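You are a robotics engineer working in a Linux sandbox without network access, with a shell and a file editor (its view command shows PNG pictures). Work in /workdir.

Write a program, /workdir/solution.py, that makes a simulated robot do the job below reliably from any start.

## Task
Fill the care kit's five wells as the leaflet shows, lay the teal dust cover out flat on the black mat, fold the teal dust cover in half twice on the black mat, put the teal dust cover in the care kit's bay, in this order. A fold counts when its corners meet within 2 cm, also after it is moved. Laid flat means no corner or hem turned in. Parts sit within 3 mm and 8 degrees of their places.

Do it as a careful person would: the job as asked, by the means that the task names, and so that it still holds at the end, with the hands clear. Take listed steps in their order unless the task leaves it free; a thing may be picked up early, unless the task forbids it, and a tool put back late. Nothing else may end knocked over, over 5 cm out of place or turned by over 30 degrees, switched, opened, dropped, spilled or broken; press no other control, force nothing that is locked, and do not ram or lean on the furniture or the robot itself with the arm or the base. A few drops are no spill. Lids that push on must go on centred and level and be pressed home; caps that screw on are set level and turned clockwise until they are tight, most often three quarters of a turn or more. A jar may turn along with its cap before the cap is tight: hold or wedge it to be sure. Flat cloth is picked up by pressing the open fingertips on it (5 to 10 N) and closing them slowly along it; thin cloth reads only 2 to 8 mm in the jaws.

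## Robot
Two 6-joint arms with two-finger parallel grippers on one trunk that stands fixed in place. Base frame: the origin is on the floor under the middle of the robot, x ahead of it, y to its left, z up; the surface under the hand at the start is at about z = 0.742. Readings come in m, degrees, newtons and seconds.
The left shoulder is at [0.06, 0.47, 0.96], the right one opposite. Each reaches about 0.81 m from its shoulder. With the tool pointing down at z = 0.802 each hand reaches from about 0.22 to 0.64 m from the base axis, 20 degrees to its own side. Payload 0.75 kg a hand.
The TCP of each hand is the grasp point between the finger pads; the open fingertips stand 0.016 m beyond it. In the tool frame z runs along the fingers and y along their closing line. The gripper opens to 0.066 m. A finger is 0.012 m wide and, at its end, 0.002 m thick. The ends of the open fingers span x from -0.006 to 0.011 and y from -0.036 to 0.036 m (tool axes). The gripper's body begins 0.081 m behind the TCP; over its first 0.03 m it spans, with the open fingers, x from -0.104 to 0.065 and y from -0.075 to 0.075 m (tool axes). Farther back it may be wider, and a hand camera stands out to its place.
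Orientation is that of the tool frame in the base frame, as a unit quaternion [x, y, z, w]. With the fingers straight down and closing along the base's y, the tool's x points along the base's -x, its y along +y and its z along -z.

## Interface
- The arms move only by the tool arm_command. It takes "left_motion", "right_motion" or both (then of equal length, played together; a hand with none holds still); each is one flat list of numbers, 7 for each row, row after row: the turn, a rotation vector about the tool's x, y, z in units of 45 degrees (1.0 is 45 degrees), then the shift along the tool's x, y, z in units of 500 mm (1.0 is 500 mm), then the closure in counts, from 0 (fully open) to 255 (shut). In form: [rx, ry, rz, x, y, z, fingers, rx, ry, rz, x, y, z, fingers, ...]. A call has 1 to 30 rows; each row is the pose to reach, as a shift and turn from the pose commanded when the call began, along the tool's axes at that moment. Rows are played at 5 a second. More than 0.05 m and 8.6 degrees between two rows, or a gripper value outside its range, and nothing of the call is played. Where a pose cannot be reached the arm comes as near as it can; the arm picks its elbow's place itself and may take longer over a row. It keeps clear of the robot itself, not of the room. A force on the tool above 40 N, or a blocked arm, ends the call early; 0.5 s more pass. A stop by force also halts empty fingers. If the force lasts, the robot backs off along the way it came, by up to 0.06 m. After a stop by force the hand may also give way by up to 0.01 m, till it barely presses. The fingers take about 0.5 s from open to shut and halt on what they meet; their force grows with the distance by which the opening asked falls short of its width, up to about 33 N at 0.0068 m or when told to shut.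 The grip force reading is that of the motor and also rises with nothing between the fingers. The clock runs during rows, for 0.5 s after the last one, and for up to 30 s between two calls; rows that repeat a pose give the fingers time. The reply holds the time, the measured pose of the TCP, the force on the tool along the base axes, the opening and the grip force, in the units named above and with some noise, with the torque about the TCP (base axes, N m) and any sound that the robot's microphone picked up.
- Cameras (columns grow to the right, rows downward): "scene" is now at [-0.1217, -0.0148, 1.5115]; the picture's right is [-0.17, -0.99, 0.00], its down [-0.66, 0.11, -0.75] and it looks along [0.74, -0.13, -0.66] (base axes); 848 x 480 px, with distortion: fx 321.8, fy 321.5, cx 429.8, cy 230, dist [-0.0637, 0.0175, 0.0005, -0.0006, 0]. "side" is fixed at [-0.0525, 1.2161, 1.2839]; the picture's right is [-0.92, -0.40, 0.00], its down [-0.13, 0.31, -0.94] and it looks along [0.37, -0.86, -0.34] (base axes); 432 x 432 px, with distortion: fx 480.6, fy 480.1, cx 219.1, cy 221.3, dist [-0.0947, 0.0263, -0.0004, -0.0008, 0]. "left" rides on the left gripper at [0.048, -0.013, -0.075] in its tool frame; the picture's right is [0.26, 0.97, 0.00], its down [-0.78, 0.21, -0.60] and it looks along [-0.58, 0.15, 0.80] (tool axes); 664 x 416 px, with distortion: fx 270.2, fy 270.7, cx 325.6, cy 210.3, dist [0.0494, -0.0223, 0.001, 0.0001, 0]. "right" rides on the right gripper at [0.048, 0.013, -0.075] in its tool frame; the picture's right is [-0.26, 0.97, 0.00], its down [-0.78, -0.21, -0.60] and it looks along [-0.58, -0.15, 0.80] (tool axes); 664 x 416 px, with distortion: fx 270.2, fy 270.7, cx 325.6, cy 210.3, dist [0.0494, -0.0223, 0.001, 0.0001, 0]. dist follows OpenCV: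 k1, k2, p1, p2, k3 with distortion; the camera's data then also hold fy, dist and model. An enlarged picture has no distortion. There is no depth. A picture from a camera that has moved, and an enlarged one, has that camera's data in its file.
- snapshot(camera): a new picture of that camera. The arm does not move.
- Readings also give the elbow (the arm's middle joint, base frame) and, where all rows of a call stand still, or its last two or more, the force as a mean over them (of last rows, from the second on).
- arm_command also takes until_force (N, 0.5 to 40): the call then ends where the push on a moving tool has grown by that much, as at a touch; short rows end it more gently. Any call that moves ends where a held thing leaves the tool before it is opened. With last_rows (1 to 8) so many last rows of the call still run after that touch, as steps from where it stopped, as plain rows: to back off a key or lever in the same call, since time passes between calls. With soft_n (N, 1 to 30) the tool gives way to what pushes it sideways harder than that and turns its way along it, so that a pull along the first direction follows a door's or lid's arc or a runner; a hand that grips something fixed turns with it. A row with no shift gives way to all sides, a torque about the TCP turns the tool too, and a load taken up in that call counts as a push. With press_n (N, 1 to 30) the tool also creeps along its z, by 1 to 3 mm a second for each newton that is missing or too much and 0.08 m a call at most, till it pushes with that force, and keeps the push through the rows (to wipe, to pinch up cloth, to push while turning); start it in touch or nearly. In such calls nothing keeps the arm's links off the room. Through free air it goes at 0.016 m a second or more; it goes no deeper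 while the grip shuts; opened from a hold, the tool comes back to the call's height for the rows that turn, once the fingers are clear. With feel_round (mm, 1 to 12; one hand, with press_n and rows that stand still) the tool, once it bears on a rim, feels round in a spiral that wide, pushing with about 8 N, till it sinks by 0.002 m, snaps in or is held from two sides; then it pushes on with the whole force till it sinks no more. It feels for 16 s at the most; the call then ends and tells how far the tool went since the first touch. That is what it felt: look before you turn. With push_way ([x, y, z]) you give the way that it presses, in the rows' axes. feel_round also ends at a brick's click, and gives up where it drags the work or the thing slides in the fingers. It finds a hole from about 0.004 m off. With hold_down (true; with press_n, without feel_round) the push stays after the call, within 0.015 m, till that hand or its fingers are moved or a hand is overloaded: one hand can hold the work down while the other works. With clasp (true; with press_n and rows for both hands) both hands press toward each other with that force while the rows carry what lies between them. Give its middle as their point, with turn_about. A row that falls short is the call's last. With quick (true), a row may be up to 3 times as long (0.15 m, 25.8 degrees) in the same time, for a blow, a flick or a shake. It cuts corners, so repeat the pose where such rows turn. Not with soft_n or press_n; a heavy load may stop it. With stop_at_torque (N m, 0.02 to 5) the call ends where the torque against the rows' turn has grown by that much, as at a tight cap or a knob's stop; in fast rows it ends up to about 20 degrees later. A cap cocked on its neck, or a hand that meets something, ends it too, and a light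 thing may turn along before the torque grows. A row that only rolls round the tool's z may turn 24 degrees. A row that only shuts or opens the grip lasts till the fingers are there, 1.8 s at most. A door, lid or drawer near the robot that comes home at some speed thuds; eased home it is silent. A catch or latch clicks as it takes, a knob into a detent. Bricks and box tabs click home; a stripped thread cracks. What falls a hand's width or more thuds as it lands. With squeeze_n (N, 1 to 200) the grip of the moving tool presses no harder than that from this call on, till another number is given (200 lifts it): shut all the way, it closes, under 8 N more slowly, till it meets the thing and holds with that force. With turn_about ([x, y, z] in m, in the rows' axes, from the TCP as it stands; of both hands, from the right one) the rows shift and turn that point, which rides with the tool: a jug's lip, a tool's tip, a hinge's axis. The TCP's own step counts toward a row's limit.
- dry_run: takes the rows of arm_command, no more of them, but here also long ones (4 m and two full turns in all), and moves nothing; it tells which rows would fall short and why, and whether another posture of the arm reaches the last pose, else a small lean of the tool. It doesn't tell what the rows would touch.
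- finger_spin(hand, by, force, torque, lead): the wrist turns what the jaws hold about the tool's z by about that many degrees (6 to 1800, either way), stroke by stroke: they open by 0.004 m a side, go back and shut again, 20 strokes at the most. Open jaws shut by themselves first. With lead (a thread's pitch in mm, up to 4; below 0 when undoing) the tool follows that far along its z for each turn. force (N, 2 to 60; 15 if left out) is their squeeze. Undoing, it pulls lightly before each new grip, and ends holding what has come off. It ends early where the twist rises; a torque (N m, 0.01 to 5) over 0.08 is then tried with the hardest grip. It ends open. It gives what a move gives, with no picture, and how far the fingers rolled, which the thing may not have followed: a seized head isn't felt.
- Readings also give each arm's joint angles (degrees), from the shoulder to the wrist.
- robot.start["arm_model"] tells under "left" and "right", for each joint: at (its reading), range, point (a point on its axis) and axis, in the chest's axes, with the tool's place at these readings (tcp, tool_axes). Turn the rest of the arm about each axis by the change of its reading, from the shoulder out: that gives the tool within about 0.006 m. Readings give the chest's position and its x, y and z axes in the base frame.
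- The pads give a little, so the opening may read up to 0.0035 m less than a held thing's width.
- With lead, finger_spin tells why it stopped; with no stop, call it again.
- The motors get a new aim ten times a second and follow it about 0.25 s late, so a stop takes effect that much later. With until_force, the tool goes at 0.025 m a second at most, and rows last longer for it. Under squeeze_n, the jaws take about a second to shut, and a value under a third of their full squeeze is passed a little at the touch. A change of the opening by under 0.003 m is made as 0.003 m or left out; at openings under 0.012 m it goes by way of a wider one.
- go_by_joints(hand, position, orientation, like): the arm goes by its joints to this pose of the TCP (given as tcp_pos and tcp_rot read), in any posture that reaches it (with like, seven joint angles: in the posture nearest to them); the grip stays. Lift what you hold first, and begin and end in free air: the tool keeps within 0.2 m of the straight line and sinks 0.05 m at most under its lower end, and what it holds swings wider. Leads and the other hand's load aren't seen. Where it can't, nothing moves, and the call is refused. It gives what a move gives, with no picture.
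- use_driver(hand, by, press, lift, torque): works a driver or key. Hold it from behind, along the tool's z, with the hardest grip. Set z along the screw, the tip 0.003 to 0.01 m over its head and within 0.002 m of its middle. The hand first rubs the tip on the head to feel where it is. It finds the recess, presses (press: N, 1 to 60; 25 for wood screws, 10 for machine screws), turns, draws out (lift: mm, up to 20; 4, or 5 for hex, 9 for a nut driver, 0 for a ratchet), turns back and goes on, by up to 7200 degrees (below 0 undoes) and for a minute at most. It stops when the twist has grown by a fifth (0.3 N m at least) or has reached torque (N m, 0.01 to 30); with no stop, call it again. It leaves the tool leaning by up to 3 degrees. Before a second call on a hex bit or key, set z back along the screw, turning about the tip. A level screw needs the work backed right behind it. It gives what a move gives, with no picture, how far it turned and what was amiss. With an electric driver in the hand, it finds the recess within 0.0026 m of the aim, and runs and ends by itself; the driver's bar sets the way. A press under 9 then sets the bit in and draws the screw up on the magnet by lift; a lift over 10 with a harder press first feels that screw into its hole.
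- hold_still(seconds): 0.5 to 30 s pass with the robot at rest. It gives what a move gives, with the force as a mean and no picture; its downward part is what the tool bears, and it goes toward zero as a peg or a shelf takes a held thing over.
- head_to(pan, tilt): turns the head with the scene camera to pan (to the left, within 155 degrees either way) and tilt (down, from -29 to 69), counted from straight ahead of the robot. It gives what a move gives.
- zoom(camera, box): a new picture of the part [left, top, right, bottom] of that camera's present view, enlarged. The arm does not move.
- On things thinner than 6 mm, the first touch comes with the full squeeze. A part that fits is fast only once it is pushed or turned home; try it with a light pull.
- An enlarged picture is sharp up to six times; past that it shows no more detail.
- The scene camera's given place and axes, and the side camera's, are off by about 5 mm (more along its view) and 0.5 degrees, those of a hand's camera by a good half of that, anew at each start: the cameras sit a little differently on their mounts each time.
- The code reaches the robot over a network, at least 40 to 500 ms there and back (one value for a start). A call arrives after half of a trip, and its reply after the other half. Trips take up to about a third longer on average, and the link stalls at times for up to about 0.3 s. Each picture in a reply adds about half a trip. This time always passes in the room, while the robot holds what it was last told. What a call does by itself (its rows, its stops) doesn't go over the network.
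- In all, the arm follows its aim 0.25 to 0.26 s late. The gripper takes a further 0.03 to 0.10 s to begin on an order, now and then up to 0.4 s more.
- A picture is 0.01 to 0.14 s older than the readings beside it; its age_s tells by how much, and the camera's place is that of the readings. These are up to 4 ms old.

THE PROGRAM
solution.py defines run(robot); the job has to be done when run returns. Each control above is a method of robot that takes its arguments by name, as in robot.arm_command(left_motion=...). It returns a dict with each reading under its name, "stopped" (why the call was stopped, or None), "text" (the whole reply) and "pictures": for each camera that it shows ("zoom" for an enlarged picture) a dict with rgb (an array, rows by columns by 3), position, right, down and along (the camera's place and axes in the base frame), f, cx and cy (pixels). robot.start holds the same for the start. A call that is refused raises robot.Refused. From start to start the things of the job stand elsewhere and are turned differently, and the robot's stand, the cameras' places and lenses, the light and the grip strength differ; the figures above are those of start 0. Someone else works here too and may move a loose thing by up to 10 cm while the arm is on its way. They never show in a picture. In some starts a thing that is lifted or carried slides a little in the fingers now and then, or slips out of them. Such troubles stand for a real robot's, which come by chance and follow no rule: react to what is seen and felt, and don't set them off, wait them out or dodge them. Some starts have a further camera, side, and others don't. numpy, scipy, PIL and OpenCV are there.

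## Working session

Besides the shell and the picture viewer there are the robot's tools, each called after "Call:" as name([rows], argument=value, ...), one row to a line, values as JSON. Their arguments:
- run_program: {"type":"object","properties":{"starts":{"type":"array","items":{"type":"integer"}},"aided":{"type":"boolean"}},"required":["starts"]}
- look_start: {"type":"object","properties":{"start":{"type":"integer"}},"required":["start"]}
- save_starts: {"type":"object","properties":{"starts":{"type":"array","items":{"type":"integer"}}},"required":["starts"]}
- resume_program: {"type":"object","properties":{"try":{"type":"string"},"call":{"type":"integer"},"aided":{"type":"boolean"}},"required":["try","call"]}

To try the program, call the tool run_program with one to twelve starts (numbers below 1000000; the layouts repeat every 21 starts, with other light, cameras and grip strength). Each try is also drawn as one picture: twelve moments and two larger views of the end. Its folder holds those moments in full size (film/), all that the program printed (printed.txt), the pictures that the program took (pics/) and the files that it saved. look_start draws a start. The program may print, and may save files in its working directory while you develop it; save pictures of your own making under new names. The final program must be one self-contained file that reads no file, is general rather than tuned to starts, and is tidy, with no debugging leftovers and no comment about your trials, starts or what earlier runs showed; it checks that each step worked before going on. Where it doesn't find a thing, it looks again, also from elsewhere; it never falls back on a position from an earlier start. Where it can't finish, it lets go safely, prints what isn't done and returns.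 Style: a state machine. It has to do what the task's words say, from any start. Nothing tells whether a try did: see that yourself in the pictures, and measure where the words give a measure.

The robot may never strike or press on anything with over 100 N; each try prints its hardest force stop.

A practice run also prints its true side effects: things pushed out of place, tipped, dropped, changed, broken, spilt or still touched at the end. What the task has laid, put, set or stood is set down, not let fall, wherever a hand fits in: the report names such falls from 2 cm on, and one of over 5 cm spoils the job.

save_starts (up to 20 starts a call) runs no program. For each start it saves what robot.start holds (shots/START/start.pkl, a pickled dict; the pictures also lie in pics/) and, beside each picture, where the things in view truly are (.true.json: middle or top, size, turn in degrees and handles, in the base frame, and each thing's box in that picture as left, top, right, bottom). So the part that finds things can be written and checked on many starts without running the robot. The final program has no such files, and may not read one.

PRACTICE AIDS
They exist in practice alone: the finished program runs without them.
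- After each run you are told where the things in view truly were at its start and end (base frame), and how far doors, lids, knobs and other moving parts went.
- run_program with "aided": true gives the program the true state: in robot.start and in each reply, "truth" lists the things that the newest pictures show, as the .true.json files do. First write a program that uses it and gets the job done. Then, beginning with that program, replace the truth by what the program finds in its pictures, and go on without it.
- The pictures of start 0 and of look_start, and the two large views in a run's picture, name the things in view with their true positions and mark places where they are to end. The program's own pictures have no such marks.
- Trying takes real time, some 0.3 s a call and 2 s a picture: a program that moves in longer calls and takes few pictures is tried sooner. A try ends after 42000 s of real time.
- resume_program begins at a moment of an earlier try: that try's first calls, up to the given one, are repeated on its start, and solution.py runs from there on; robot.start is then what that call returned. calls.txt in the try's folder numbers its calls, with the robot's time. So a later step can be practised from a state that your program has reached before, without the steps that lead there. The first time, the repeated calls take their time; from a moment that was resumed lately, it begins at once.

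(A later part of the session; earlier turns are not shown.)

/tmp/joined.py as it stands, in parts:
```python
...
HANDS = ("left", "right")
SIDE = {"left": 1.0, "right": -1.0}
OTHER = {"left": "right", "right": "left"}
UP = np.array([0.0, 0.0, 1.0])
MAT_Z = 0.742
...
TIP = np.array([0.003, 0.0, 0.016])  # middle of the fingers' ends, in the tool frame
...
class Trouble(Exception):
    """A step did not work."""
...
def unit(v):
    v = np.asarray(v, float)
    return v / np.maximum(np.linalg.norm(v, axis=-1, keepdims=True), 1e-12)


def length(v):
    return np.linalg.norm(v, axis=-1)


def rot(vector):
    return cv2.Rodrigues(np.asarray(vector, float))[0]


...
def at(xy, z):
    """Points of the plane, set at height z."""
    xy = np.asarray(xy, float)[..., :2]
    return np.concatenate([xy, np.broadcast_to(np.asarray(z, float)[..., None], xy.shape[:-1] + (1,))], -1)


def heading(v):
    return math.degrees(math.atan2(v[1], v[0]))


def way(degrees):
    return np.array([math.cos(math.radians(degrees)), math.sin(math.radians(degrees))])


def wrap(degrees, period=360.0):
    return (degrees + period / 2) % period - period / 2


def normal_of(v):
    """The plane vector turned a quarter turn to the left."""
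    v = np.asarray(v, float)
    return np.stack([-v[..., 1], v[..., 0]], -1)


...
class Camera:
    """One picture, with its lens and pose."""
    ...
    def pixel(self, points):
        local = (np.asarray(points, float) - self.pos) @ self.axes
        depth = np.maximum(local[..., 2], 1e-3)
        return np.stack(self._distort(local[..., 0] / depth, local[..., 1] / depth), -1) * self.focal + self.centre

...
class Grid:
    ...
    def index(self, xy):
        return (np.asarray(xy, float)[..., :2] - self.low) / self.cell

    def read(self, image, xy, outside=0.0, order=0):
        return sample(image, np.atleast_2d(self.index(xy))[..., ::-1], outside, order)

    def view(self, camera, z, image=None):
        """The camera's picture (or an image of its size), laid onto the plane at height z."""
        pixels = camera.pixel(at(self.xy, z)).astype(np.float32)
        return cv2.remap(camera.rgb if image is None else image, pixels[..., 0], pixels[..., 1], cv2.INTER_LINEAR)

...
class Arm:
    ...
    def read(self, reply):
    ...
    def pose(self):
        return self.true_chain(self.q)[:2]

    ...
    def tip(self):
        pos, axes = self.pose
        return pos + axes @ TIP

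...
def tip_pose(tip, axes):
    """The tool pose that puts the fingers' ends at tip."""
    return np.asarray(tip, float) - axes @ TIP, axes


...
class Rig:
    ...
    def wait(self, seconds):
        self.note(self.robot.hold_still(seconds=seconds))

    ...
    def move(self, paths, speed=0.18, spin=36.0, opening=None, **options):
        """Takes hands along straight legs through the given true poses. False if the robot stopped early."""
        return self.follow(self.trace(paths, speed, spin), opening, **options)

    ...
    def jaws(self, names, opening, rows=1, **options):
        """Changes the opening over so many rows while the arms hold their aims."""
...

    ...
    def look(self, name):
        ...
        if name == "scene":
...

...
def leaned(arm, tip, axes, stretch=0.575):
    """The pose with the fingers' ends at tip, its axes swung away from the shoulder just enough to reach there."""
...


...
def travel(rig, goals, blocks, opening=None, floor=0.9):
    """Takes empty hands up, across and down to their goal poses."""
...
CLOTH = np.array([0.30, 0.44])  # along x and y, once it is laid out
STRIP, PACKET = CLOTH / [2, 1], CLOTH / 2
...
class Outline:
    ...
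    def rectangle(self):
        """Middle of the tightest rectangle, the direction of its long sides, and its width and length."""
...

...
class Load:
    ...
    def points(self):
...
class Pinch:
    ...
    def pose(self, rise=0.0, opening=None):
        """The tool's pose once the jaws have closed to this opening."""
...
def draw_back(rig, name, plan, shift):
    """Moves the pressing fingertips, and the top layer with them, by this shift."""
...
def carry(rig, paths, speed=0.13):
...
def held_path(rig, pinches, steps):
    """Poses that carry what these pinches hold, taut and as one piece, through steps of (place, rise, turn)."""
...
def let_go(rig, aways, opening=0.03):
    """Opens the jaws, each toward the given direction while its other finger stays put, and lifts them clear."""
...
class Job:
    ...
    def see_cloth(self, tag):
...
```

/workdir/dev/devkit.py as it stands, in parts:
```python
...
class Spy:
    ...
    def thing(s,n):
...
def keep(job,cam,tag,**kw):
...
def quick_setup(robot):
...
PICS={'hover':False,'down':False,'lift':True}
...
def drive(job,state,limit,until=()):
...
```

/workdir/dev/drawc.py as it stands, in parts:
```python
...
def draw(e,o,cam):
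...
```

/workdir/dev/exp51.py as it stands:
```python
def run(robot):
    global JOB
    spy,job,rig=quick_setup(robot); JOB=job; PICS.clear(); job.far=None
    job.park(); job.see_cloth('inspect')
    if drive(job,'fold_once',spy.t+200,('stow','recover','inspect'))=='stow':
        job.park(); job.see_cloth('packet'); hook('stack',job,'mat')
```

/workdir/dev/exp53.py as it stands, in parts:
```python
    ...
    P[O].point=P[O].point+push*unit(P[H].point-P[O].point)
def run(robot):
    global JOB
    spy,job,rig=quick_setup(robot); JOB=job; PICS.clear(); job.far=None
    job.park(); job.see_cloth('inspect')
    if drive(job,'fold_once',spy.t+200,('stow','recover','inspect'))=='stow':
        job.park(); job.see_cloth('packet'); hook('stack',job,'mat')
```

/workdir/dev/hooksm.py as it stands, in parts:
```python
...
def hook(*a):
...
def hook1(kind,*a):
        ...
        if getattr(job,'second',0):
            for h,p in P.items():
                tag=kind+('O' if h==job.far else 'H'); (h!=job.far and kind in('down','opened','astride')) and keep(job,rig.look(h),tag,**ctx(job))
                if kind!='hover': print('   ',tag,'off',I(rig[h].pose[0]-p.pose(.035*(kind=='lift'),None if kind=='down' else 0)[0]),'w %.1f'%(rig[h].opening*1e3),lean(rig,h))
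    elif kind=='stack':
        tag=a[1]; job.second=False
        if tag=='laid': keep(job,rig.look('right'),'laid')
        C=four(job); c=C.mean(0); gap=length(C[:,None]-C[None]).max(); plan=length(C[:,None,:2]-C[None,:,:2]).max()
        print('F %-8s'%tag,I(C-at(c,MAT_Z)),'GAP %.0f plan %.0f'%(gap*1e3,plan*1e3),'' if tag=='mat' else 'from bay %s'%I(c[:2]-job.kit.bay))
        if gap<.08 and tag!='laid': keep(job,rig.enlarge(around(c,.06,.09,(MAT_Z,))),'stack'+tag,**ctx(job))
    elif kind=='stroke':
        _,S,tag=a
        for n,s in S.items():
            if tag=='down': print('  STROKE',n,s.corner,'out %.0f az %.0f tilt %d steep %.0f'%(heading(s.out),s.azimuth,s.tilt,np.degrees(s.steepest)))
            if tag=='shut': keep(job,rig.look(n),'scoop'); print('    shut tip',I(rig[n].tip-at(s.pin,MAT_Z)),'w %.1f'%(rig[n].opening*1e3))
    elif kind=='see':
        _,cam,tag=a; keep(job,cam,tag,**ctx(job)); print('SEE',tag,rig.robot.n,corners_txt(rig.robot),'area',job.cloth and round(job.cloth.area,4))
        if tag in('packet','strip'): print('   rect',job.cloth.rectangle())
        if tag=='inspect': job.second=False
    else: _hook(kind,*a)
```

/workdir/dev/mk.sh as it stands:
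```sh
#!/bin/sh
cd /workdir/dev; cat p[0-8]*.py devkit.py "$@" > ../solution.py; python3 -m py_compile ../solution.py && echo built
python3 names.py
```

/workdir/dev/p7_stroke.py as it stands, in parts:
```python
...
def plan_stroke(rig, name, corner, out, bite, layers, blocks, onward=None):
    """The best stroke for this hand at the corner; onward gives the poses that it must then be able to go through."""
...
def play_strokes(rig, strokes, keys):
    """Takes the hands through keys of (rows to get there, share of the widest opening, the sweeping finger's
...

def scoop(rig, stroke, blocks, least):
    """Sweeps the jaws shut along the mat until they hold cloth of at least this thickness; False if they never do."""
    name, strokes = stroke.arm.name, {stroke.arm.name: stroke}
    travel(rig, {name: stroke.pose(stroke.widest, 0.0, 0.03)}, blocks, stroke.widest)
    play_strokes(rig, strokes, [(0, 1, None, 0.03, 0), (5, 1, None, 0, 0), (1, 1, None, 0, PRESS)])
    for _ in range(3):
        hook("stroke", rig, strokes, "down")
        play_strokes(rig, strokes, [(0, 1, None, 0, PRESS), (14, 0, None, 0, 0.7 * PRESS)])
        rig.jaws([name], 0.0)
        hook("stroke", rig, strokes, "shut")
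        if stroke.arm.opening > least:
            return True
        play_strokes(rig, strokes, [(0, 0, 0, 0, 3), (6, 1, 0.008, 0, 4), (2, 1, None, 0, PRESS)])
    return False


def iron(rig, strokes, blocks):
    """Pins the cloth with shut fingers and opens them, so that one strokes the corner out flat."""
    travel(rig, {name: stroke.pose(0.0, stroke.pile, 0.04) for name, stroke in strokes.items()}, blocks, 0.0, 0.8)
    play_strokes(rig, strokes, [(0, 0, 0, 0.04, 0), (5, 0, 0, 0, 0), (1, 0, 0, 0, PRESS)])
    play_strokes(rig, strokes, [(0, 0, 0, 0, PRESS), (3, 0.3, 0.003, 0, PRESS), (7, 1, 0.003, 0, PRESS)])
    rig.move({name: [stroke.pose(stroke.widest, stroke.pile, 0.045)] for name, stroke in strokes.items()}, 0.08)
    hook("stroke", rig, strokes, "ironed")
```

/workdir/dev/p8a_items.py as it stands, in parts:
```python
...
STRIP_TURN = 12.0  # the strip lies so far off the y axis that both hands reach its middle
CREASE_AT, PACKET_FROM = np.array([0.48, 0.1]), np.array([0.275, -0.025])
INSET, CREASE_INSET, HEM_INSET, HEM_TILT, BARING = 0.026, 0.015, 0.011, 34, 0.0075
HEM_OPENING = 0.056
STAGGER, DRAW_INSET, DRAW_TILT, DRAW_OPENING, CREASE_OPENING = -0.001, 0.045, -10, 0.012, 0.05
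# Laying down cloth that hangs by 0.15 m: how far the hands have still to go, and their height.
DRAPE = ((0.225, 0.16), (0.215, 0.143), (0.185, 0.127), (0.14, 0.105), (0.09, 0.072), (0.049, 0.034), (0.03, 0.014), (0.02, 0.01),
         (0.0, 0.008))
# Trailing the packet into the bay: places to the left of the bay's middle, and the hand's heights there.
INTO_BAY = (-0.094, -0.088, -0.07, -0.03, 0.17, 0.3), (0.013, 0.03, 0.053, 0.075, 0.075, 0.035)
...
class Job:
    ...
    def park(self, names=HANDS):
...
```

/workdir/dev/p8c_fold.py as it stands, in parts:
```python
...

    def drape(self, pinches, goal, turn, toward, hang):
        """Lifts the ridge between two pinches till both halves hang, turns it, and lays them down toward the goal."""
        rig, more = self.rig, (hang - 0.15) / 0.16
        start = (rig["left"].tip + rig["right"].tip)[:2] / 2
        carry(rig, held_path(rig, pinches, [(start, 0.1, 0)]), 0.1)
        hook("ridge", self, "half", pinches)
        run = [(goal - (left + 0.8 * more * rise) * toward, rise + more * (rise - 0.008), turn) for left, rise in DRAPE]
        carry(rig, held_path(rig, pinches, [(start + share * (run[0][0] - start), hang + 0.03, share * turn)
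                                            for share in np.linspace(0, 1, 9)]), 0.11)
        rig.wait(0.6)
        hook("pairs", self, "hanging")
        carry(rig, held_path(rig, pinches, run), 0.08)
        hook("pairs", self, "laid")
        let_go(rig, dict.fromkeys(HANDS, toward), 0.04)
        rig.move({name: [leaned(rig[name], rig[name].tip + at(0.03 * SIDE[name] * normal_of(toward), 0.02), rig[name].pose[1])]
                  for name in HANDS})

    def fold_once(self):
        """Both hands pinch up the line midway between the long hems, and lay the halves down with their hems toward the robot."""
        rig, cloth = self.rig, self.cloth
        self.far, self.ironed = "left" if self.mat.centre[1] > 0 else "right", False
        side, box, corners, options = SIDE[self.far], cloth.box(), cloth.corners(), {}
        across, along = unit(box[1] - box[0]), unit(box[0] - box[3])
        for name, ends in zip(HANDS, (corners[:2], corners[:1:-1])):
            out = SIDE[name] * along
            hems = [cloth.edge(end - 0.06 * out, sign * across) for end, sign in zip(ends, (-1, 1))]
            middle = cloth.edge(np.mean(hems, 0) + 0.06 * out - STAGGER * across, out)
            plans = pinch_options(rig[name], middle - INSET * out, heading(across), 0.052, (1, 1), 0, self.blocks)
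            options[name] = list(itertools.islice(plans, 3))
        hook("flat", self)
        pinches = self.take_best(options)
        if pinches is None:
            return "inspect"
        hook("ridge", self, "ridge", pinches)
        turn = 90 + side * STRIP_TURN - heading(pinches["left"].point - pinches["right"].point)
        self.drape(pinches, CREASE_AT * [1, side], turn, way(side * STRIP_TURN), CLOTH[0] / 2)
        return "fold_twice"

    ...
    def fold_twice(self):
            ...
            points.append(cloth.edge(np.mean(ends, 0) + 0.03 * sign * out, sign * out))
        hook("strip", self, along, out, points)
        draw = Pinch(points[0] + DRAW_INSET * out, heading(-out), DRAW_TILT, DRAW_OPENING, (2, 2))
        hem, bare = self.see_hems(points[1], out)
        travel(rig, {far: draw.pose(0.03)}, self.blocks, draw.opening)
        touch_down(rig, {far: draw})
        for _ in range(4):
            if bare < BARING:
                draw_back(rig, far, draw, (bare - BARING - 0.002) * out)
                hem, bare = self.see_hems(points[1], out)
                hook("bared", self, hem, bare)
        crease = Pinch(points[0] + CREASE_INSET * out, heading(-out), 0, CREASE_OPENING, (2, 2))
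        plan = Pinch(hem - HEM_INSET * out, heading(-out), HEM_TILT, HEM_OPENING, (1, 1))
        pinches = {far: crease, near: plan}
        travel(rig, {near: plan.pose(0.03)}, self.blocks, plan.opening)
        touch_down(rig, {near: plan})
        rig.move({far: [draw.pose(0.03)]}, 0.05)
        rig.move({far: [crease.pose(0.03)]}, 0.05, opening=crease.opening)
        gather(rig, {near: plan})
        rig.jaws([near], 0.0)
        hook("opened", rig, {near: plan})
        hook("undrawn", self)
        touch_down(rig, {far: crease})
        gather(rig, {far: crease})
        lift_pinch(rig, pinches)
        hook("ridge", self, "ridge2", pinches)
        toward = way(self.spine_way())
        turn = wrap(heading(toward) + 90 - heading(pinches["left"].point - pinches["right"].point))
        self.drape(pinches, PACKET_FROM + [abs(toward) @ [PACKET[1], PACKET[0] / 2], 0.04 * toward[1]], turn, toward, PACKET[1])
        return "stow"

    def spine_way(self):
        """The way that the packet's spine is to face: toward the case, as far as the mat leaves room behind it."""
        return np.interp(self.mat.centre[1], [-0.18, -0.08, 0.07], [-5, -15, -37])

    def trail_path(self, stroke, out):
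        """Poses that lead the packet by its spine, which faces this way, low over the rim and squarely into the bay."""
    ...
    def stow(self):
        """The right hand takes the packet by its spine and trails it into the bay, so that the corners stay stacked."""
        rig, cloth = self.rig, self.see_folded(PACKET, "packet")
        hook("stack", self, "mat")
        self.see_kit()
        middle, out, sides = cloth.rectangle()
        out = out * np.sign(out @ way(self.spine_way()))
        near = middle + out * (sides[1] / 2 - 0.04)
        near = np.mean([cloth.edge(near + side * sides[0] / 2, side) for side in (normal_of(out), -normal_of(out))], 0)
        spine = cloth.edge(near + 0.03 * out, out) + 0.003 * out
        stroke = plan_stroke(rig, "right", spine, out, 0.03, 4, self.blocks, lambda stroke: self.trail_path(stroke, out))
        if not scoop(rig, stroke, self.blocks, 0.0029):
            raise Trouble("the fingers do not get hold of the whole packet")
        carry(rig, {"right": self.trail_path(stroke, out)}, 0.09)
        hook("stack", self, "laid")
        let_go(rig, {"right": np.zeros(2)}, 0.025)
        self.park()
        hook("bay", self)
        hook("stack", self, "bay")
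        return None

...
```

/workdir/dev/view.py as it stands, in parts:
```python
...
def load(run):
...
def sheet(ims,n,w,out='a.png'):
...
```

```bash
cd /workdir/dev; cat > t2.py <<'E'
from mock47 import *
import view
ims=[]
for run in sys.argv[1:]:
  for e in view.load(run):
    if e['tag']!='downH': continue
    cam=Camera.__new__(Camera); cam.__dict__.update(e); h=OTHER[e['far']]; p,R,w=e['poses'][h]; tip=p+R@TIP
    a=unit(R[:2,1]); o=-unit(R[:2,2]); 
    u,v=np.meshgrid(np.arange(-.05,.05,.000125),np.arange(.02,-.03,-.000125))
    P=at(tip[:2]+u[...,None]*a+v[...,None]*o,MAT_Z+.002); px=cam.pixel(P).astype(np.float32)
    im=cv2.remap(cam.rgb,px[...,0],px[...,1],cv2.INTER_CUBIC); im=np.clip(im*1.5,0,255).astype(np.uint8)
    for k in range(-20,21,5):
        y=int((.02-k*.001)/.000125); cv2.line(im,(380,y),(420,y),(255,0,0),1); cv2.putText(im,str(k),(425,y+4),0,.4,(255,0,0))
    ims.append((run,im))
view.sheet(ims,2,800)
E
python3 t2.py 111_start4 112_start4 113_start4 114_start4
```

```text
(no output)
```

View /workdir/pics/a.png

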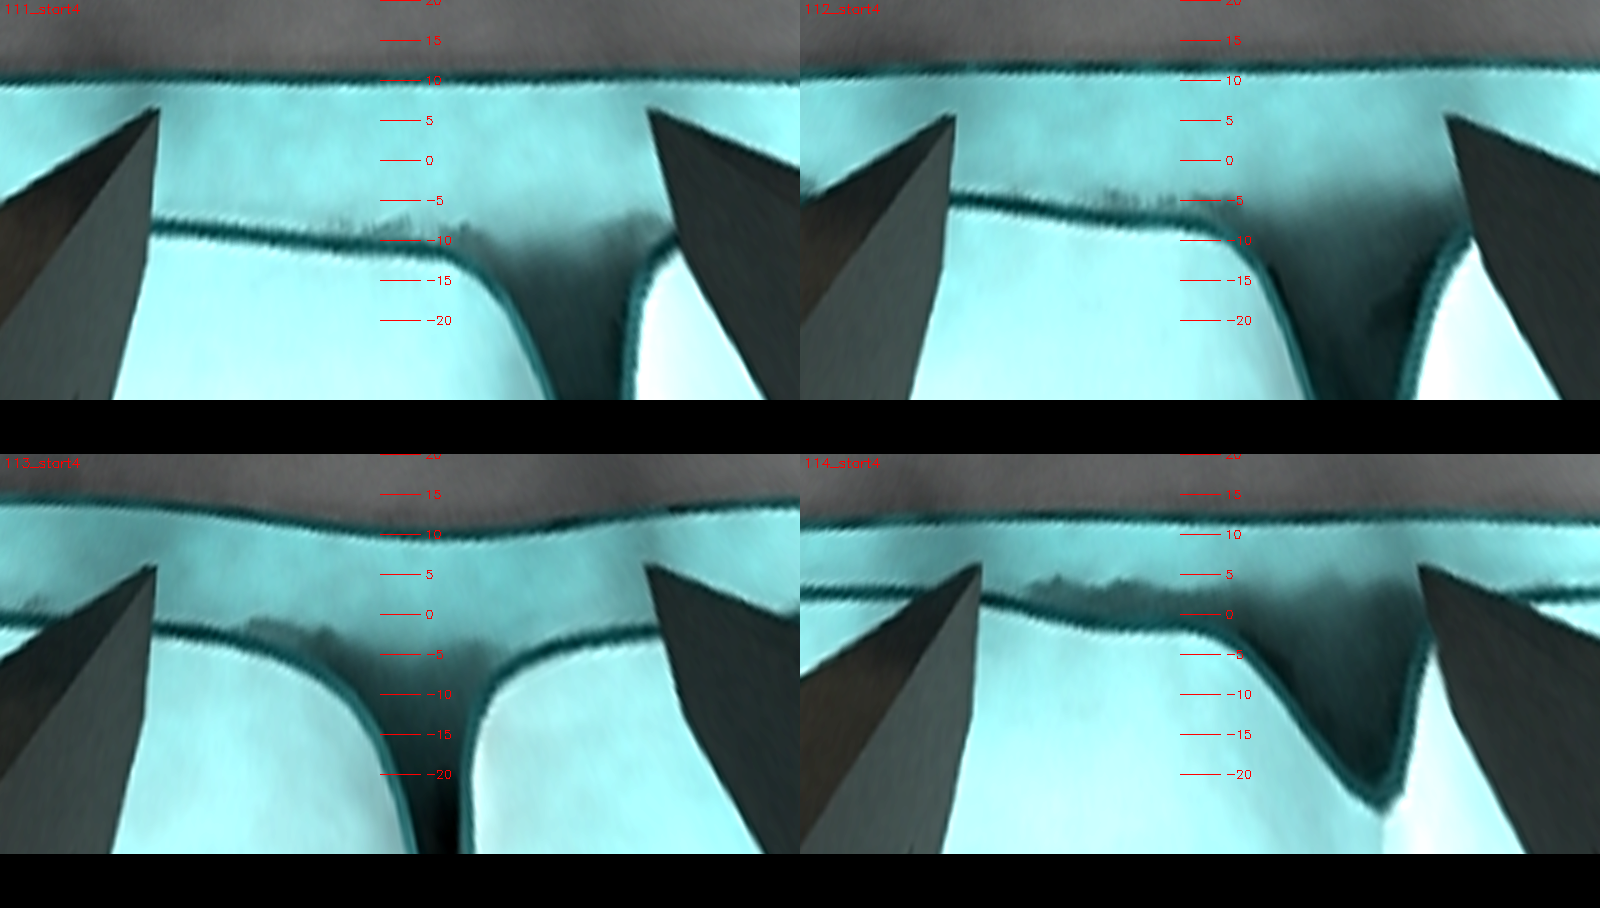

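```bash
cd /workdir/dev
python3 - <<'E'
s=open('p8c_fold.py').read()
s=s.replace('''        rig.move({far: [draw.pose(0.03)]}, 0.05)
''','''        draw_back(rig, far, draw, points[0] + DRAW_INSET * out - draw.point)
        hook("astride", rig, {near: plan})
        rig.move({far: [draw.pose(0.03)]}, 0.05)
''')
s=s.replace("(bare - BARING - 0.002) * out","(bare - BARING - 0.004) * out")
open('p8c_fold.py','w').write(s)
s=open('p8a_items.py').read()
s=s.replace("HEM_OPENING = 0.056","HEM_OPENING = 0.064").replace("0.011, 34, 0.0075","0.011, 34, 0.007")
open('p8a_items.py','w').write(s)
E
sed -i "s/if e\['tag'\]!='downH': continue/if e['tag'] not in('downH','astrideH'): continue/" t2.py; ./mk.sh hooksm.py exp51.py
```

```text
built
undefined []
```

Call:
resume_program(try="086_start4", call=61, aided=true)

```text
start 4: the program ran to its end; ended at 311 s after 56 calls; force stops 0; side effects: kit taps on the floor; picture: runs/115_start4/film.png
truly, at the start (base frame, m): small grease tub middle [0.618, 0.352, 0.764], turned -72.0 degrees; oil dropper bottle middle [0.356, 0.219, 0.789], turned 28.0 degrees; spare tap tube middle [0.398, 0.281, 0.784], turned -112.0 degrees; push grease gun middle [0.501, 0.252, 0.789], turned -107.0 degrees; fuse vial middle [0.628, 0.201, 0.768], turned 5.0 degrees; teal dust cover middle [0.516, -0.122, 0.766], its own corners [[0.553, -0.078, 0.743], [0.619, -0.152, 0.745], [0.474, -0.091, 0.777], [0.375, -0.097, 0.743]], 18% lying open; black mat top [0.48, -0.08, 0.742], turned -90.0 degrees; care kit's bay top [0.515, -0.475, 0.744], turned -90.0 degrees
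truly, at the end (base frame, m): small grease tub middle [0.62, 0.398, 0.764], turned -79.0 degrees; oil dropper bottle middle [0.356, 0.434, 0.757], turned -2.0 degrees; push grease gun middle [0.4, 0.461, 0.754], turned 166.0 degrees; fuse vial middle [0.634, 0.243, 0.748], turned -9.0 degrees; teal dust cover middle [0.421, -0.005, 0.747], its own corners [[0.348, 0.105, 0.75], [0.359, 0.101, 0.746], [0.341, 0.093, 0.754], [0.337, 0.089, 0.749]], 26% lying open; black mat top [0.48, -0.08, 0.742], turned -90.0 degrees; care kit's bay top [0.515, -0.475, 0.744], turned -90.0 degrees; care kit case middle [0.482, -0.475, 0.757], turned -90.0 degrees
```

```bash
cd /workdir/dev; grep -vE "PINCH|^SEE|rect|stopped" ../runs/115_start4/out.txt | cut -c1-200; python3 view.py 'downH|astrideH|openedH|half2|hanging2|packet' 3 600 115_start4
```

```text
resumed from (np.float64(0.0), '/workdir/runs/105_start4/ckpt_66.pkl')
== STATE fold_once 67 t 175
F flat z [1, 11, 3, 1] sides [313, 309, 437, 433]
F ridge    ridge-wise [222, 219, -217, -215] cross [-136, 133, -136, 134] z [1, 8, 3, 1] [2.2, 2.2]
F laid     ridge-wise [222, 222, -215, -214] cross [-142, -137, -143, -139] z [2, 2, 9, 2] [2.2, 2.2]
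== STATE fold_twice 81 t 222
F strip    out [-5, -10, -8, -11] along [220, 220, -216, -215] z [1, 2, 9, 3] width 159 skew 0 [ 0.49  -0.103]
   lines 0.08994367805665363
    downO off [-2, 0, -1] w 11.3 bank -0.22 tilt 10.33
   lines 0.6500575574652712
F bared    out [-6, -10, -8, -11] along [217, 220, -213, -214] hem -3 bare 8 O at -122
    downH off [-1, 1, 0] w 64.0 bank 0.04 tilt -33.81
    astrideH off [-1, 1, 0] w 64.0 bank 0.13 tilt -34.07
    shutH off [0, 1, 0] w 4.9 bank 0.42 tilt -33.90
    openedH off [0, 1, 0] w 4.9 bank 0.40 tilt -33.91
F undrawn  out [16, 12, 11, 9] along [185, 189, -183, -184] O at -142
    downO off [-2, -1, -1] w 50.2 bank -0.13 tilt 0.36
    shutO off [-2, 0, 0] w 11.1 bank -0.33 tilt 0.25
    liftO off [-1, 1, 0] w 3.2 bank 0.08 tilt -0.04
    liftH off [-1, 1, -2] w 4.6 bank 0.33 tilt -33.46
F ridge2   ridge-wise [17, 18, 10, 8] cross [178, 183, -179, -179] z [3, 2, 10, 4] [3.2, 4.6]
F half2    ridge-wise [19, 20, 9, 9] cross [141, 146, -141, -141] z [3, 2, 9, 3] [3.0, 4.6]
F hanging2 ridge-wise [16, 18, 13, 4] cross [9, -14, -16, -13] z [70, 65, 71, 65] [3.0, 4.3]
F laid2    ridge-wise [21, 23, 9, 6] cross [-171, -183, -188, -188] z [3, 8, 12, 7] [3.8, 4.6]
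== END stow 119 303.7
F mat      [[13, 4, 4], [2, 8, 8], [-5, -4, 12], [-9, -8, 7]] GAP 25 plan 25 
6
```

View /workdir/pics/a.png

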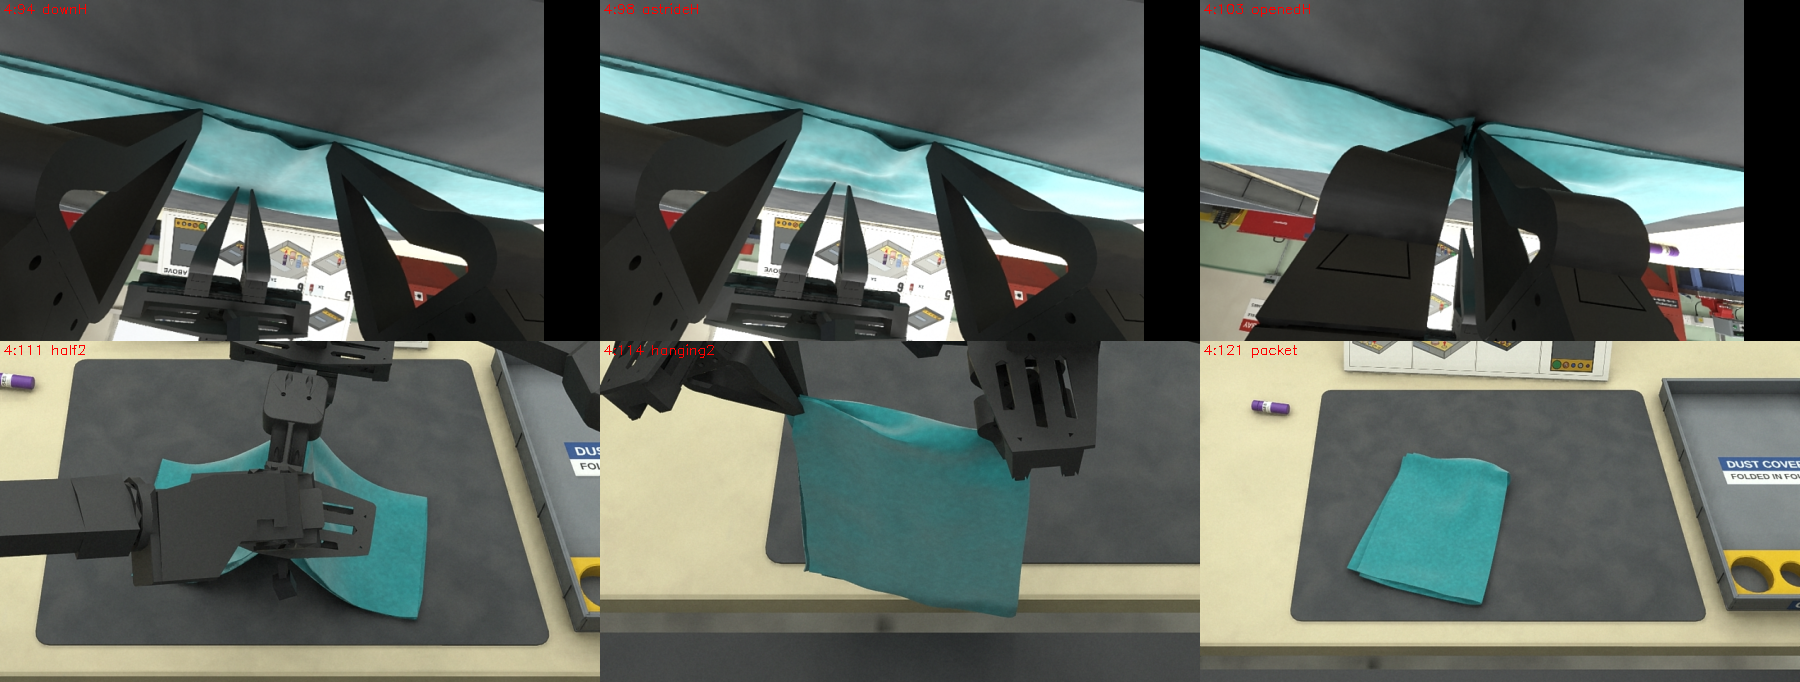

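```bash
cd /workdir/dev; cp p8c_fold.py old_p8c_V9.txt; for s in 0 1 2 3 4 5 7 8 9 10 11; do echo "== $s"; grep -E "STROKE|shut tip|^F mat" ../runs/110_start$s/out.txt | grep -A4 "^F mat" | cut -c1-120|head -5; done; python3 view.py 'scoop' 5 384 110_start{0,4,5,7,8,10}
```

```text
== 0
F mat      [[2, 0, 19], [-21, -8, 2], [32, 11, 3], [-12, -2, 2]] GAP 57 plan 57 
  STROKE right [ 0.5121 -0.0637] out -38 az 52 tilt 16 steep 24
    shut tip [0, -4, 5] w 0.0
  STROKE right [ 0.5121 -0.0637] out -38 az 52 tilt 16 steep 24
    shut tip [0, -3, 6] w 0.0
== 1
F mat      [[2, 4, 19], [-1, -17, 1], [5, -10, 6], [-5, 23, 1]] GAP 40 plan 40 
  STROKE right [ 0.5118 -0.0643] out -40 az 50 tilt 16 steep 24
    shut tip [3, -3, 10] w 2.4
  STROKE right [ 0.5118 -0.0643] out -40 az 50 tilt 16 steep 24
    shut tip [3, -2, 12] w 2.9
== 2
F mat      [[21, -33, 10], [-17, 7, 2], [-5, -3, 4], [1, 29, 4]] GAP 65 plan 65 
  STROKE right [ 0.52   -0.0281] out -20 az 70 tilt 36 steep 24
    shut tip [2, -1, 9] w 3.5
== 3
F mat      [[-10, -21, 2], [11, 10, 1], [-3, -5, 22], [2, 16, 1]] GAP 39 plan 39 
  STROKE right [ 0.5314 -0.0398] out -20 az 70 tilt 36 steep 24
    shut tip [3, -4, 11] w 2.5
  STROKE right [ 0.5314 -0.0398] out -20 az 70 tilt 36 steep 24
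    shut tip [0, -3, 5] w 0.0
== 4
F mat      [[-9, -21, 1], [-19, -3, 2], [5, 3, 8], [23, 22, 1]] GAP 53 plan 53 
  STROKE right [ 0.5244 -0.0372] out -19 az 71 tilt 36 steep 24
    shut tip [2, 1, 15] w 2.7
  STROKE right [ 0.5244 -0.0372] out -19 az 71 tilt 36 steep 24
    shut tip [3, 1, 15] w 2.4
== 5
F mat      [[-7, -18, 1], [7, 18, 1], [-4, -13, 11], [3, 13, 3]] GAP 38 plan 38 
  STROKE right [ 0.5227 -0.0425] out -25 az 65 tilt 32 steep 24
    shut tip [3, -1, 12] w 2.4
  STROKE right [ 0.5227 -0.0425] out -25 az 65 tilt 32 steep 24
    shut tip [-2, -2, 4] w 0.0
== 7
F mat      [[-13, -14, 4], [32, 2, 6], [-16, -12, 13], [-3, 25, 5]] GAP 51 plan 50 
  STROKE right [ 0.5222 -0.0367] out -21 az 69 tilt 36 steep 24
    shut tip [3, -2, 14] w 2.2
  STROKE right [ 0.5222 -0.0367] out -21 az 69 tilt 36 steep 24
    shut tip [4, -3, 13] w 3.4
== 8
F mat      [[3, 11, 10], [-10, -21, 2], [7, 24, 1], [0, -14, 1]] GAP 48 plan 48 
  STROKE right [ 0.5089 -0.0626] out -37 az 53 tilt 16 steep 24
    shut tip [3, -2, 13] w 3.7
== 9
== 10
F mat      [[-6, -10, 2], [14, 21, 1], [-9, -18, 10], [2, 8, 1]] GAP 46 plan 45 
  STROKE right [ 0.5224 -0.0394] out -24 az 66 tilt 32 steep 24
    shut tip [3, -2, 12] w 2.0
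  STROKE right [ 0.5224 -0.0394] out -24 az 66 tilt 32 steep 24
    shut tip [0, -3, 6] w 1.7
== 11
F mat      [[-6, -8, 1], [-7, -9, 4], [7, -3, 11], [6, 21, 1]] GAP 33 plan 33 
  STROKE right [ 0.5263 -0.0371] out -32 az 58 tilt 28 steep 24
    shut tip [3, -4, 8] w 3.6
15grep: ../runs/110_start9/out.txt: No such file or directory
```

View /workdir/pics/a.png

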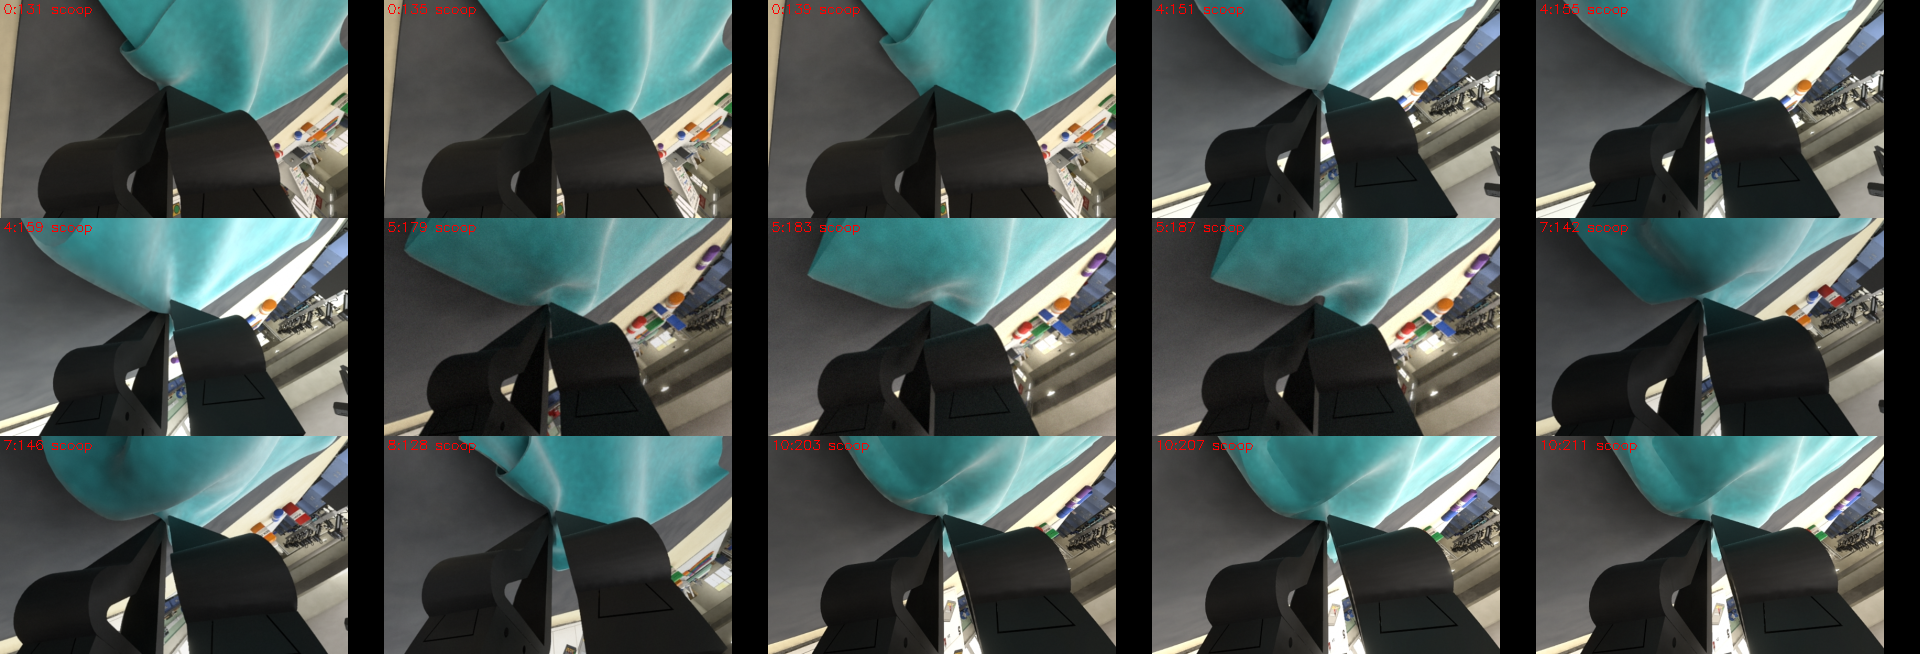

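```bash
cd /workdir/dev
python3 - <<'E'
s=open('p8c_fold.py').read()
a=s.index('    def drape('); b=s.index('    def fold_once(')
s=s[:a]+'''    def drape(self, pinches, goal, facing, hang):
        """Lifts the ridge between two pinches till both halves hang, and draws them over the table's edge onto the mat.

        The ridge ends at the goal, facing this way.
        """
        rig, toward = self.rig, way(facing)
        start = (rig["left"].tip + rig["right"].tip)[:2] / 2
        turn = wrap(facing + 90 - heading(pinches["left"].point - pinches["right"].point))
        slant = np.degrees(0.035 / length(pinches["left"].point - pinches["right"].point))
        first, edge = turn - facing + np.clip(facing, -slant, slant), goal - toward * (goal[0] - BEFORE_TABLE) / toward[0]
        carry(rig, held_path(rig, pinches, [(start, 0.1, 0)]), 0.1)
        hook("ridge", self, "half", pinches)
        carry(rig, held_path(rig, pinches, [(start + share * (edge - start), hang + 0.05, share * first)
                                            for share in np.linspace(0, 1, 9)]), 0.11)
        rig.wait(0.6)
        hook("pairs", self, "hanging")
        carry(rig, held_path(rig, pinches, [(edge + share * (goal - edge), rise * hang, np.interp(share, [0.16, 0.7], [first, turn]))
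                                            for share, rise in DRAPE]), 0.09)
        hook("pairs", self, "laid")

    def leave_fold(self, aways, opening):
        """Lets go of the fold, and moves the hands apart."""
        rig = self.rig
        apart = unit(rig["left"].tip - rig["right"].tip)[:2]
        let_go(rig, dict.fromkeys(HANDS, aways), opening)
        rig.move({name: [leaned(rig[name], rig[name].tip + at(0.03 * SIDE[name] * apart, 0.02), rig[name].pose[1])] for name in HANDS})

'''+s[b:]
s=s.replace('''        turn = 90 + side * STRIP_TURN - heading(pinches["left"].point - pinches["right"].point)
        self.drape(pinches, CREASE_AT * [1, side], turn, way(side * STRIP_TURN), CLOTH[0] / 2)
''','''        self.drape(pinches, CREASE_AT * [1, side], side * STRIP_TURN, 0.135)
        self.leave_fold(way(side * STRIP_TURN), 0.04)
''')
a=s.index('        turn = wrap(heading(toward) + 90'); b=s.index('    def spine_way')
s=s[:a]+'''        self.drape(pinches, PACKET_FROM + [abs(toward) @ [PACKET[1], PACKET[0] / 2], 0.04 * toward[1]], self.spine_way(), 0.19)
        back = rot(at(-normal_of(toward), 0.0) * math.radians(STAND_UP))
        carry(rig, {name: [tip_pose(rig[name].tip, back @ rig[name].pose[1])] for name in HANDS}, 0.05)
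        self.spine = (rig["left"].tip + rig["right"].tip)[:2] / 2
        rig.move({name: [tip_pose(rig[name].tip + 0.002 * UP, back.T @ rig[name].pose[1])] for name in HANDS}, 0.05, opening=0.02)
        self.leave_fold(np.zeros(2), 0.024)
        return "stow"

'''+s[b:]
a=s.index('        middle, out, sides = cloth.rectangle()\n        out = out * np.sign'); b=s.index('        carry(rig, {"right": self.trail_path')
s=s[:a]+'''        out = way(self.spine_way())
        spine = self.spine + 0.028 * out
        stroke = plan_stroke(rig, "right", spine, out, 0.032, 4, self.blocks, lambda stroke: self.trail_path(stroke, out))
        if not scoop(rig, stroke, self.blocks, 0.0029):
            raise Trouble("the fingers do not get hold of the whole packet")
'''+s[b:]
open('p8c_fold.py','w').write(s)
s=open('p8a_items.py').read()
a=s.index('# Laying down cloth'); b=s.index('# Trailing the packet')
s=s[:a]+'''BEFORE_TABLE, STAND_UP = 0.222, 25
# Laying down cloth that hangs: the share of the way, and the hands' height as a share of its length.
DRAPE = (0.0, 0.82), (0.16, 0.72), (0.37, 0.54), (0.6, 0.33), (0.8, 0.14), (0.92, 0.065), (1.0, 0.045)
'''+s[b:]
open('p8a_items.py','w').write(s)
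s=open('p7_stroke.py').read()
a=s.index('def scoop('); b=s.index('def iron(')
s=s[:a]+'''def scoop(rig, stroke, blocks, least):
    """Shuts the jaws on a raised edge, from below and without pressing down; False if they hold less than this thickness."""
    name = stroke.arm.name
    travel(rig, {name: stroke.pose(stroke.widest, 0.0, 0.045)}, blocks, stroke.widest)
    hook("stroke", rig, {name: stroke}, "over")
    rig.move({name: [stroke.pose(stroke.widest, -0.002, 0.004)]}, 0.04)
    hook("stroke", rig, {name: stroke}, "down")
    play_strokes(rig, {name: stroke}, [(0, 1, -0.009, 0.004, 0), (6, 0.55, -0.006, 0.004, 0), (5, 0.1, 0, 0.004, 0)])
    rig.jaws([name], 0.0)
    hook("stroke", rig, {name: stroke}, "shut")
    return stroke.arm.opening > least


'''+s[b:]
open('p7_stroke.py','w').write(s)
s=open('hooksm.py').read()
s=s.replace("            if tag=='shut': keep","            if tag in('over','down'): keep(job,rig.look(n),'scoop'+tag)\n            if tag=='shut': keep")
s=s.replace("'GAP %.0f plan %.0f'%(gap*1e3,plan*1e3),","'GAP %.0f plan %.0f top %.0f'%(gap*1e3,plan*1e3,(rig.robot.thing('cover')['top_z']-MAT_Z)*1e3),")
open('hooksm.py','w').write(s)
open('exp54.py','w').write('''def run(robot):
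    global JOB
    spy,job,rig=quick_setup(robot); JOB=job; PICS.clear(); job.far=None
    job.park(); job.see_cloth('inspect')
    drive(job,'fold_once',spy.t+300,('recover','inspect'))
''')
E
./mk.sh hooksm.py exp54.py; python3 mock52.py "[0,1,2,4]" "Job.see_hems=lambda self,near,out:(near,.014)" | grep -v "^\[" | cut -c1-300
```

```text
built
undefined []
===== 0 0.12 [0.4804 0.1259]
   fold_once t35 g35 b100 l str 0.467 q5 0.70 ln 3 r str 0.585 q5 0.96 ln 10
   fold_twice TROUBLE the left hand cannot reach [0.527 0.012 0.764]
===== 1 0.07 [0.4834 0.0737]
   fold_once t34 g70 b100 l str 0.492 q5 0.74 ln 1 r str 0.587 q5 0.98 ln 12
   fold_twice t95 g14 b17 l str 0.584 q5 0.07 ln 49 r str 0.585 q5 0.12 ln 41
  packet on mat [ 0.0045 -0.0675]
   stow t125 g52 b98 l str 0.580 q5 0.94 ln 28 r str 0.579 q5 0.41 ln 34
===== 2 -0.18 [ 0.4753 -0.1775]
   fold_once t35 g45 b100 l str 0.585 q5 0.61 ln 23 r str 0.453 q5 0.72 ln 4
   fold_twice t95 g24 b16 l str 0.583 q5 0.30 ln 41 r str 0.583 q5 0.79 ln 25
  packet on mat [-0.0053 -0.0056]
   stow t128 g24 b90 l str 0.558 q5 1.06 ln 34 r str 0.580 q5 0.43 ln 42
===== 4 -0.08 [ 0.4824 -0.0839]
   fold_once t34 g55 b100 l str 0.586 q5 0.95 ln 10 r str 0.485 q5 0.70 ln 3
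   fold_twice TROUBLE the right hand cannot reach [ 0.483 -0.098  0.768]
```

```bash
cd /workdir/dev; python3 - <<'E'
s=open('p8c_fold.py').read()
a=s.index('        back = rot(at(-normal_of'); b=s.index('        self.leave_fold(np.zeros(2), 0.024)')
s=s[:a]+'''        self.spine = (rig["left"].tip + rig["right"].tip)[:2] / 2
'''+s[b:]
open('p8c_fold.py','w').write(s)
s=open('p8a_items.py').read()
s=s.replace("BEFORE_TABLE, STAND_UP = 0.222, 25","BEFORE_TABLE = 0.222")
open('p8a_items.py','w').write(s)
E
./mk.sh hooksm.py exp54.py; python3 mock52.py "[0,1,2,4]" "Job.see_hems=lambda self,near,out:(near,.014)" | grep -v "^\[" | cut -c1-300
```

```text
built
undefined []
===== 0 0.12 [0.4804 0.1259]
   fold_once t35 g35 b100 l str 0.467 q5 0.70 ln 3 r str 0.585 q5 0.96 ln 10
   fold_twice t92 g20 b16 l str 0.583 q5 0.82 ln 26 r str 0.579 q5 0.14 ln 34
  packet on mat [ 0.0019 -0.0153]
   stow t122 g58 b97 l str 0.583 q5 0.97 ln 26 r str 0.578 q5 0.39 ln 34
===== 1 0.07 [0.4834 0.0737]
   fold_once t34 g70 b100 l str 0.492 q5 0.74 ln 1 r str 0.587 q5 0.98 ln 12
   fold_twice t91 g24 b17 l str 0.584 q5 0.86 ln 28 r str 0.585 q5 0.16 ln 34
  packet on mat [ 0.0045 -0.0675]
   stow t121 g52 b98 l str 0.580 q5 0.94 ln 28 r str 0.579 q5 0.41 ln 34
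===== 2 -0.18 [ 0.4753 -0.1775]
   fold_once t35 g45 b100 l str 0.585 q5 0.61 ln 23 r str 0.453 q5 0.72 ln 4
   fold_twice t92 g24 b16 l str 0.583 q5 0.55 ln 34 r str 0.583 q5 1.09 ln 11
  packet on mat [-0.0053 -0.0056]
   stow t125 g24 b90 l str 0.558 q5 1.06 ln 34 r str 0.580 q5 0.43 ln 42
===== 4 -0.08 [ 0.4824 -0.0839]
   fold_once t34 g55 b100 l str 0.586 q5 0.95 ln 10 r str 0.485 q5 0.70 ln 3
   fold_twice t91 g24 b8 l str 0.581 q5 0.66 ln 36 r str 0.582 q5 1.08 ln 11
  packet on mat [ 0.0026 -0.0744]
   stow t123 g30 b95 l str 0.576 q5 1.18 ln 36 r str 0.578 q5 0.46 ln 38
```

Call:
resume_program(try="086_start4", call=61, aided=true)

```text
start 4: the program ran to its end; ended at 328 s after 69 calls; force stops 0; side effects: kit taps on the floor; kit cover is still touched; picture: runs/116_start4/film.png
truly, at the start (base frame, m): small grease tub middle [0.618, 0.352, 0.764], turned -72.0 degrees; oil dropper bottle middle [0.356, 0.219, 0.789], turned 28.0 degrees; spare tap tube middle [0.398, 0.281, 0.784], turned -112.0 degrees; push grease gun middle [0.501, 0.252, 0.789], turned -107.0 degrees; fuse vial middle [0.628, 0.201, 0.768], turned 5.0 degrees; teal dust cover middle [0.516, -0.122, 0.766], its own corners [[0.553, -0.078, 0.743], [0.619, -0.152, 0.745], [0.474, -0.091, 0.777], [0.375, -0.097, 0.743]], 18% lying open; black mat top [0.48, -0.08, 0.742], turned -90.0 degrees; care kit's bay top [0.515, -0.475, 0.744], turned -90.0 degrees
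truly, at the end (base frame, m): small grease tub middle [0.62, 0.398, 0.764], turned -79.0 degrees; oil dropper bottle middle [0.356, 0.434, 0.757], turned -2.0 degrees; push grease gun middle [0.4, 0.461, 0.754], turned 166.0 degrees; fuse vial middle [0.634, 0.243, 0.748], turned -9.0 degrees; teal dust cover middle [0.415, -0.013, 0.746], its own corners [[0.346, 0.099, 0.748], [0.356, 0.097, 0.746], [0.341, 0.085, 0.749], [0.302, 0.057, 0.748]], 27% lying open; black mat top [0.48, -0.08, 0.742], turned -90.0 degrees; care kit's bay top [0.515, -0.475, 0.744], turned -90.0 degrees; care kit leaflet middle [0.805, -0.076, 0.873], turned -93.0 degrees
```

```bash
cd /workdir/dev; grep -vE "PINCH|^SEE|rect|stopped" ../runs/116_start4/out.txt | cut -c1-200; python3 view.py 'hanging2|packet|scoop|^laid|bay' 3 600 116_start4
```

```text
resumed from (np.float64(0.0), '/workdir/runs/105_start4/ckpt_66.pkl')
== STATE fold_once 67 t 175
F flat z [1, 11, 3, 1] sides [313, 309, 437, 433]
F ridge    ridge-wise [221, 219, -217, -215] cross [-136, 132, -135, 133] z [1, 9, 4, 1] [2.2, 1.9]
F laid     ridge-wise [223, 222, -214, -214] cross [-141, -139, -143, -140] z [4, 2, 8, 2] [2.2, 1.9]
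== STATE fold_twice 81 t 217
F strip    out [-8, -10, -8, -12] along [221, 220, -216, -216] z [4, 2, 8, 2] width 157 skew 0 [ 0.487 -0.1  ]
   lines 0.10235254178401476
    downO off [-1, 0, -1] w 10.8 bank -0.16 tilt 10.22
   lines 0.5743463595083513
F bared    out [-8, -10, -8, -11] along [217, 220, -213, -215] hem -1 bare 8 O at -120
    downH off [0, 1, 0] w 64.0 bank -0.04 tilt -34.10
    astrideH off [0, 1, 0] w 64.0 bank -0.01 tilt -34.26
    shutH off [1, 1, 0] w 4.6 bank 0.23 tilt -34.41
    openedH off [1, 1, 0] w 4.6 bank 0.29 tilt -34.46
F undrawn  out [15, 11, 15, 1] along [188, 190, -184, -198] O at -141
    downO off [-2, -1, -1] w 49.7 bank -0.29 tilt 0.33
    shutO off [-2, 0, -2] w 3.2 bank -0.10 tilt 0.20
    liftO off [-2, 2, -3] w 2.2 bank 0.00 tilt 0.12
    liftH off [3, 3, -4] w 4.3 bank 0.65 tilt -34.03
F ridge2   ridge-wise [8, 8, 17, 2] cross [178, 182, -176, -200] z [3, 2, 5, 7] [2.2, 4.3]
F half2    ridge-wise [4, 4, 9, -5] cross [142, 146, -143, -167] z [4, 2, 5, 7] [2.2, 4.3]
F hanging2 ridge-wise [26, 25, 10, -25] cross [-1, -11, -25, -6] z [59, 52, 56, 23] [2.2, 4.3]
F laid2    ridge-wise [21, 20, 4, -32] cross [-173, -184, -187, -214] z [4, 6, 6, 6] [2.2, 4.6]
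== STATE stow 120 t 300
F mat      [[21, 12, 4], [11, 14, 6], [3, 0, 6], [-34, -27, 6]] GAP 67 plan 67 top 30 
  kit [ 0.3326 -0.4805] 0.03 [0.87 1.   1.   1.   1.   1.   0.87] true bay [0.515, -0.475, 0.744]
  STROKE right [ 0.5297 -0.0406] out -23 az 67 tilt 36 steep 24
    shut tip [2, -1, 15] w 1.9
TROUBLE the fingers do not get hold of the whole packet
== END recover 135 327.0
5
```

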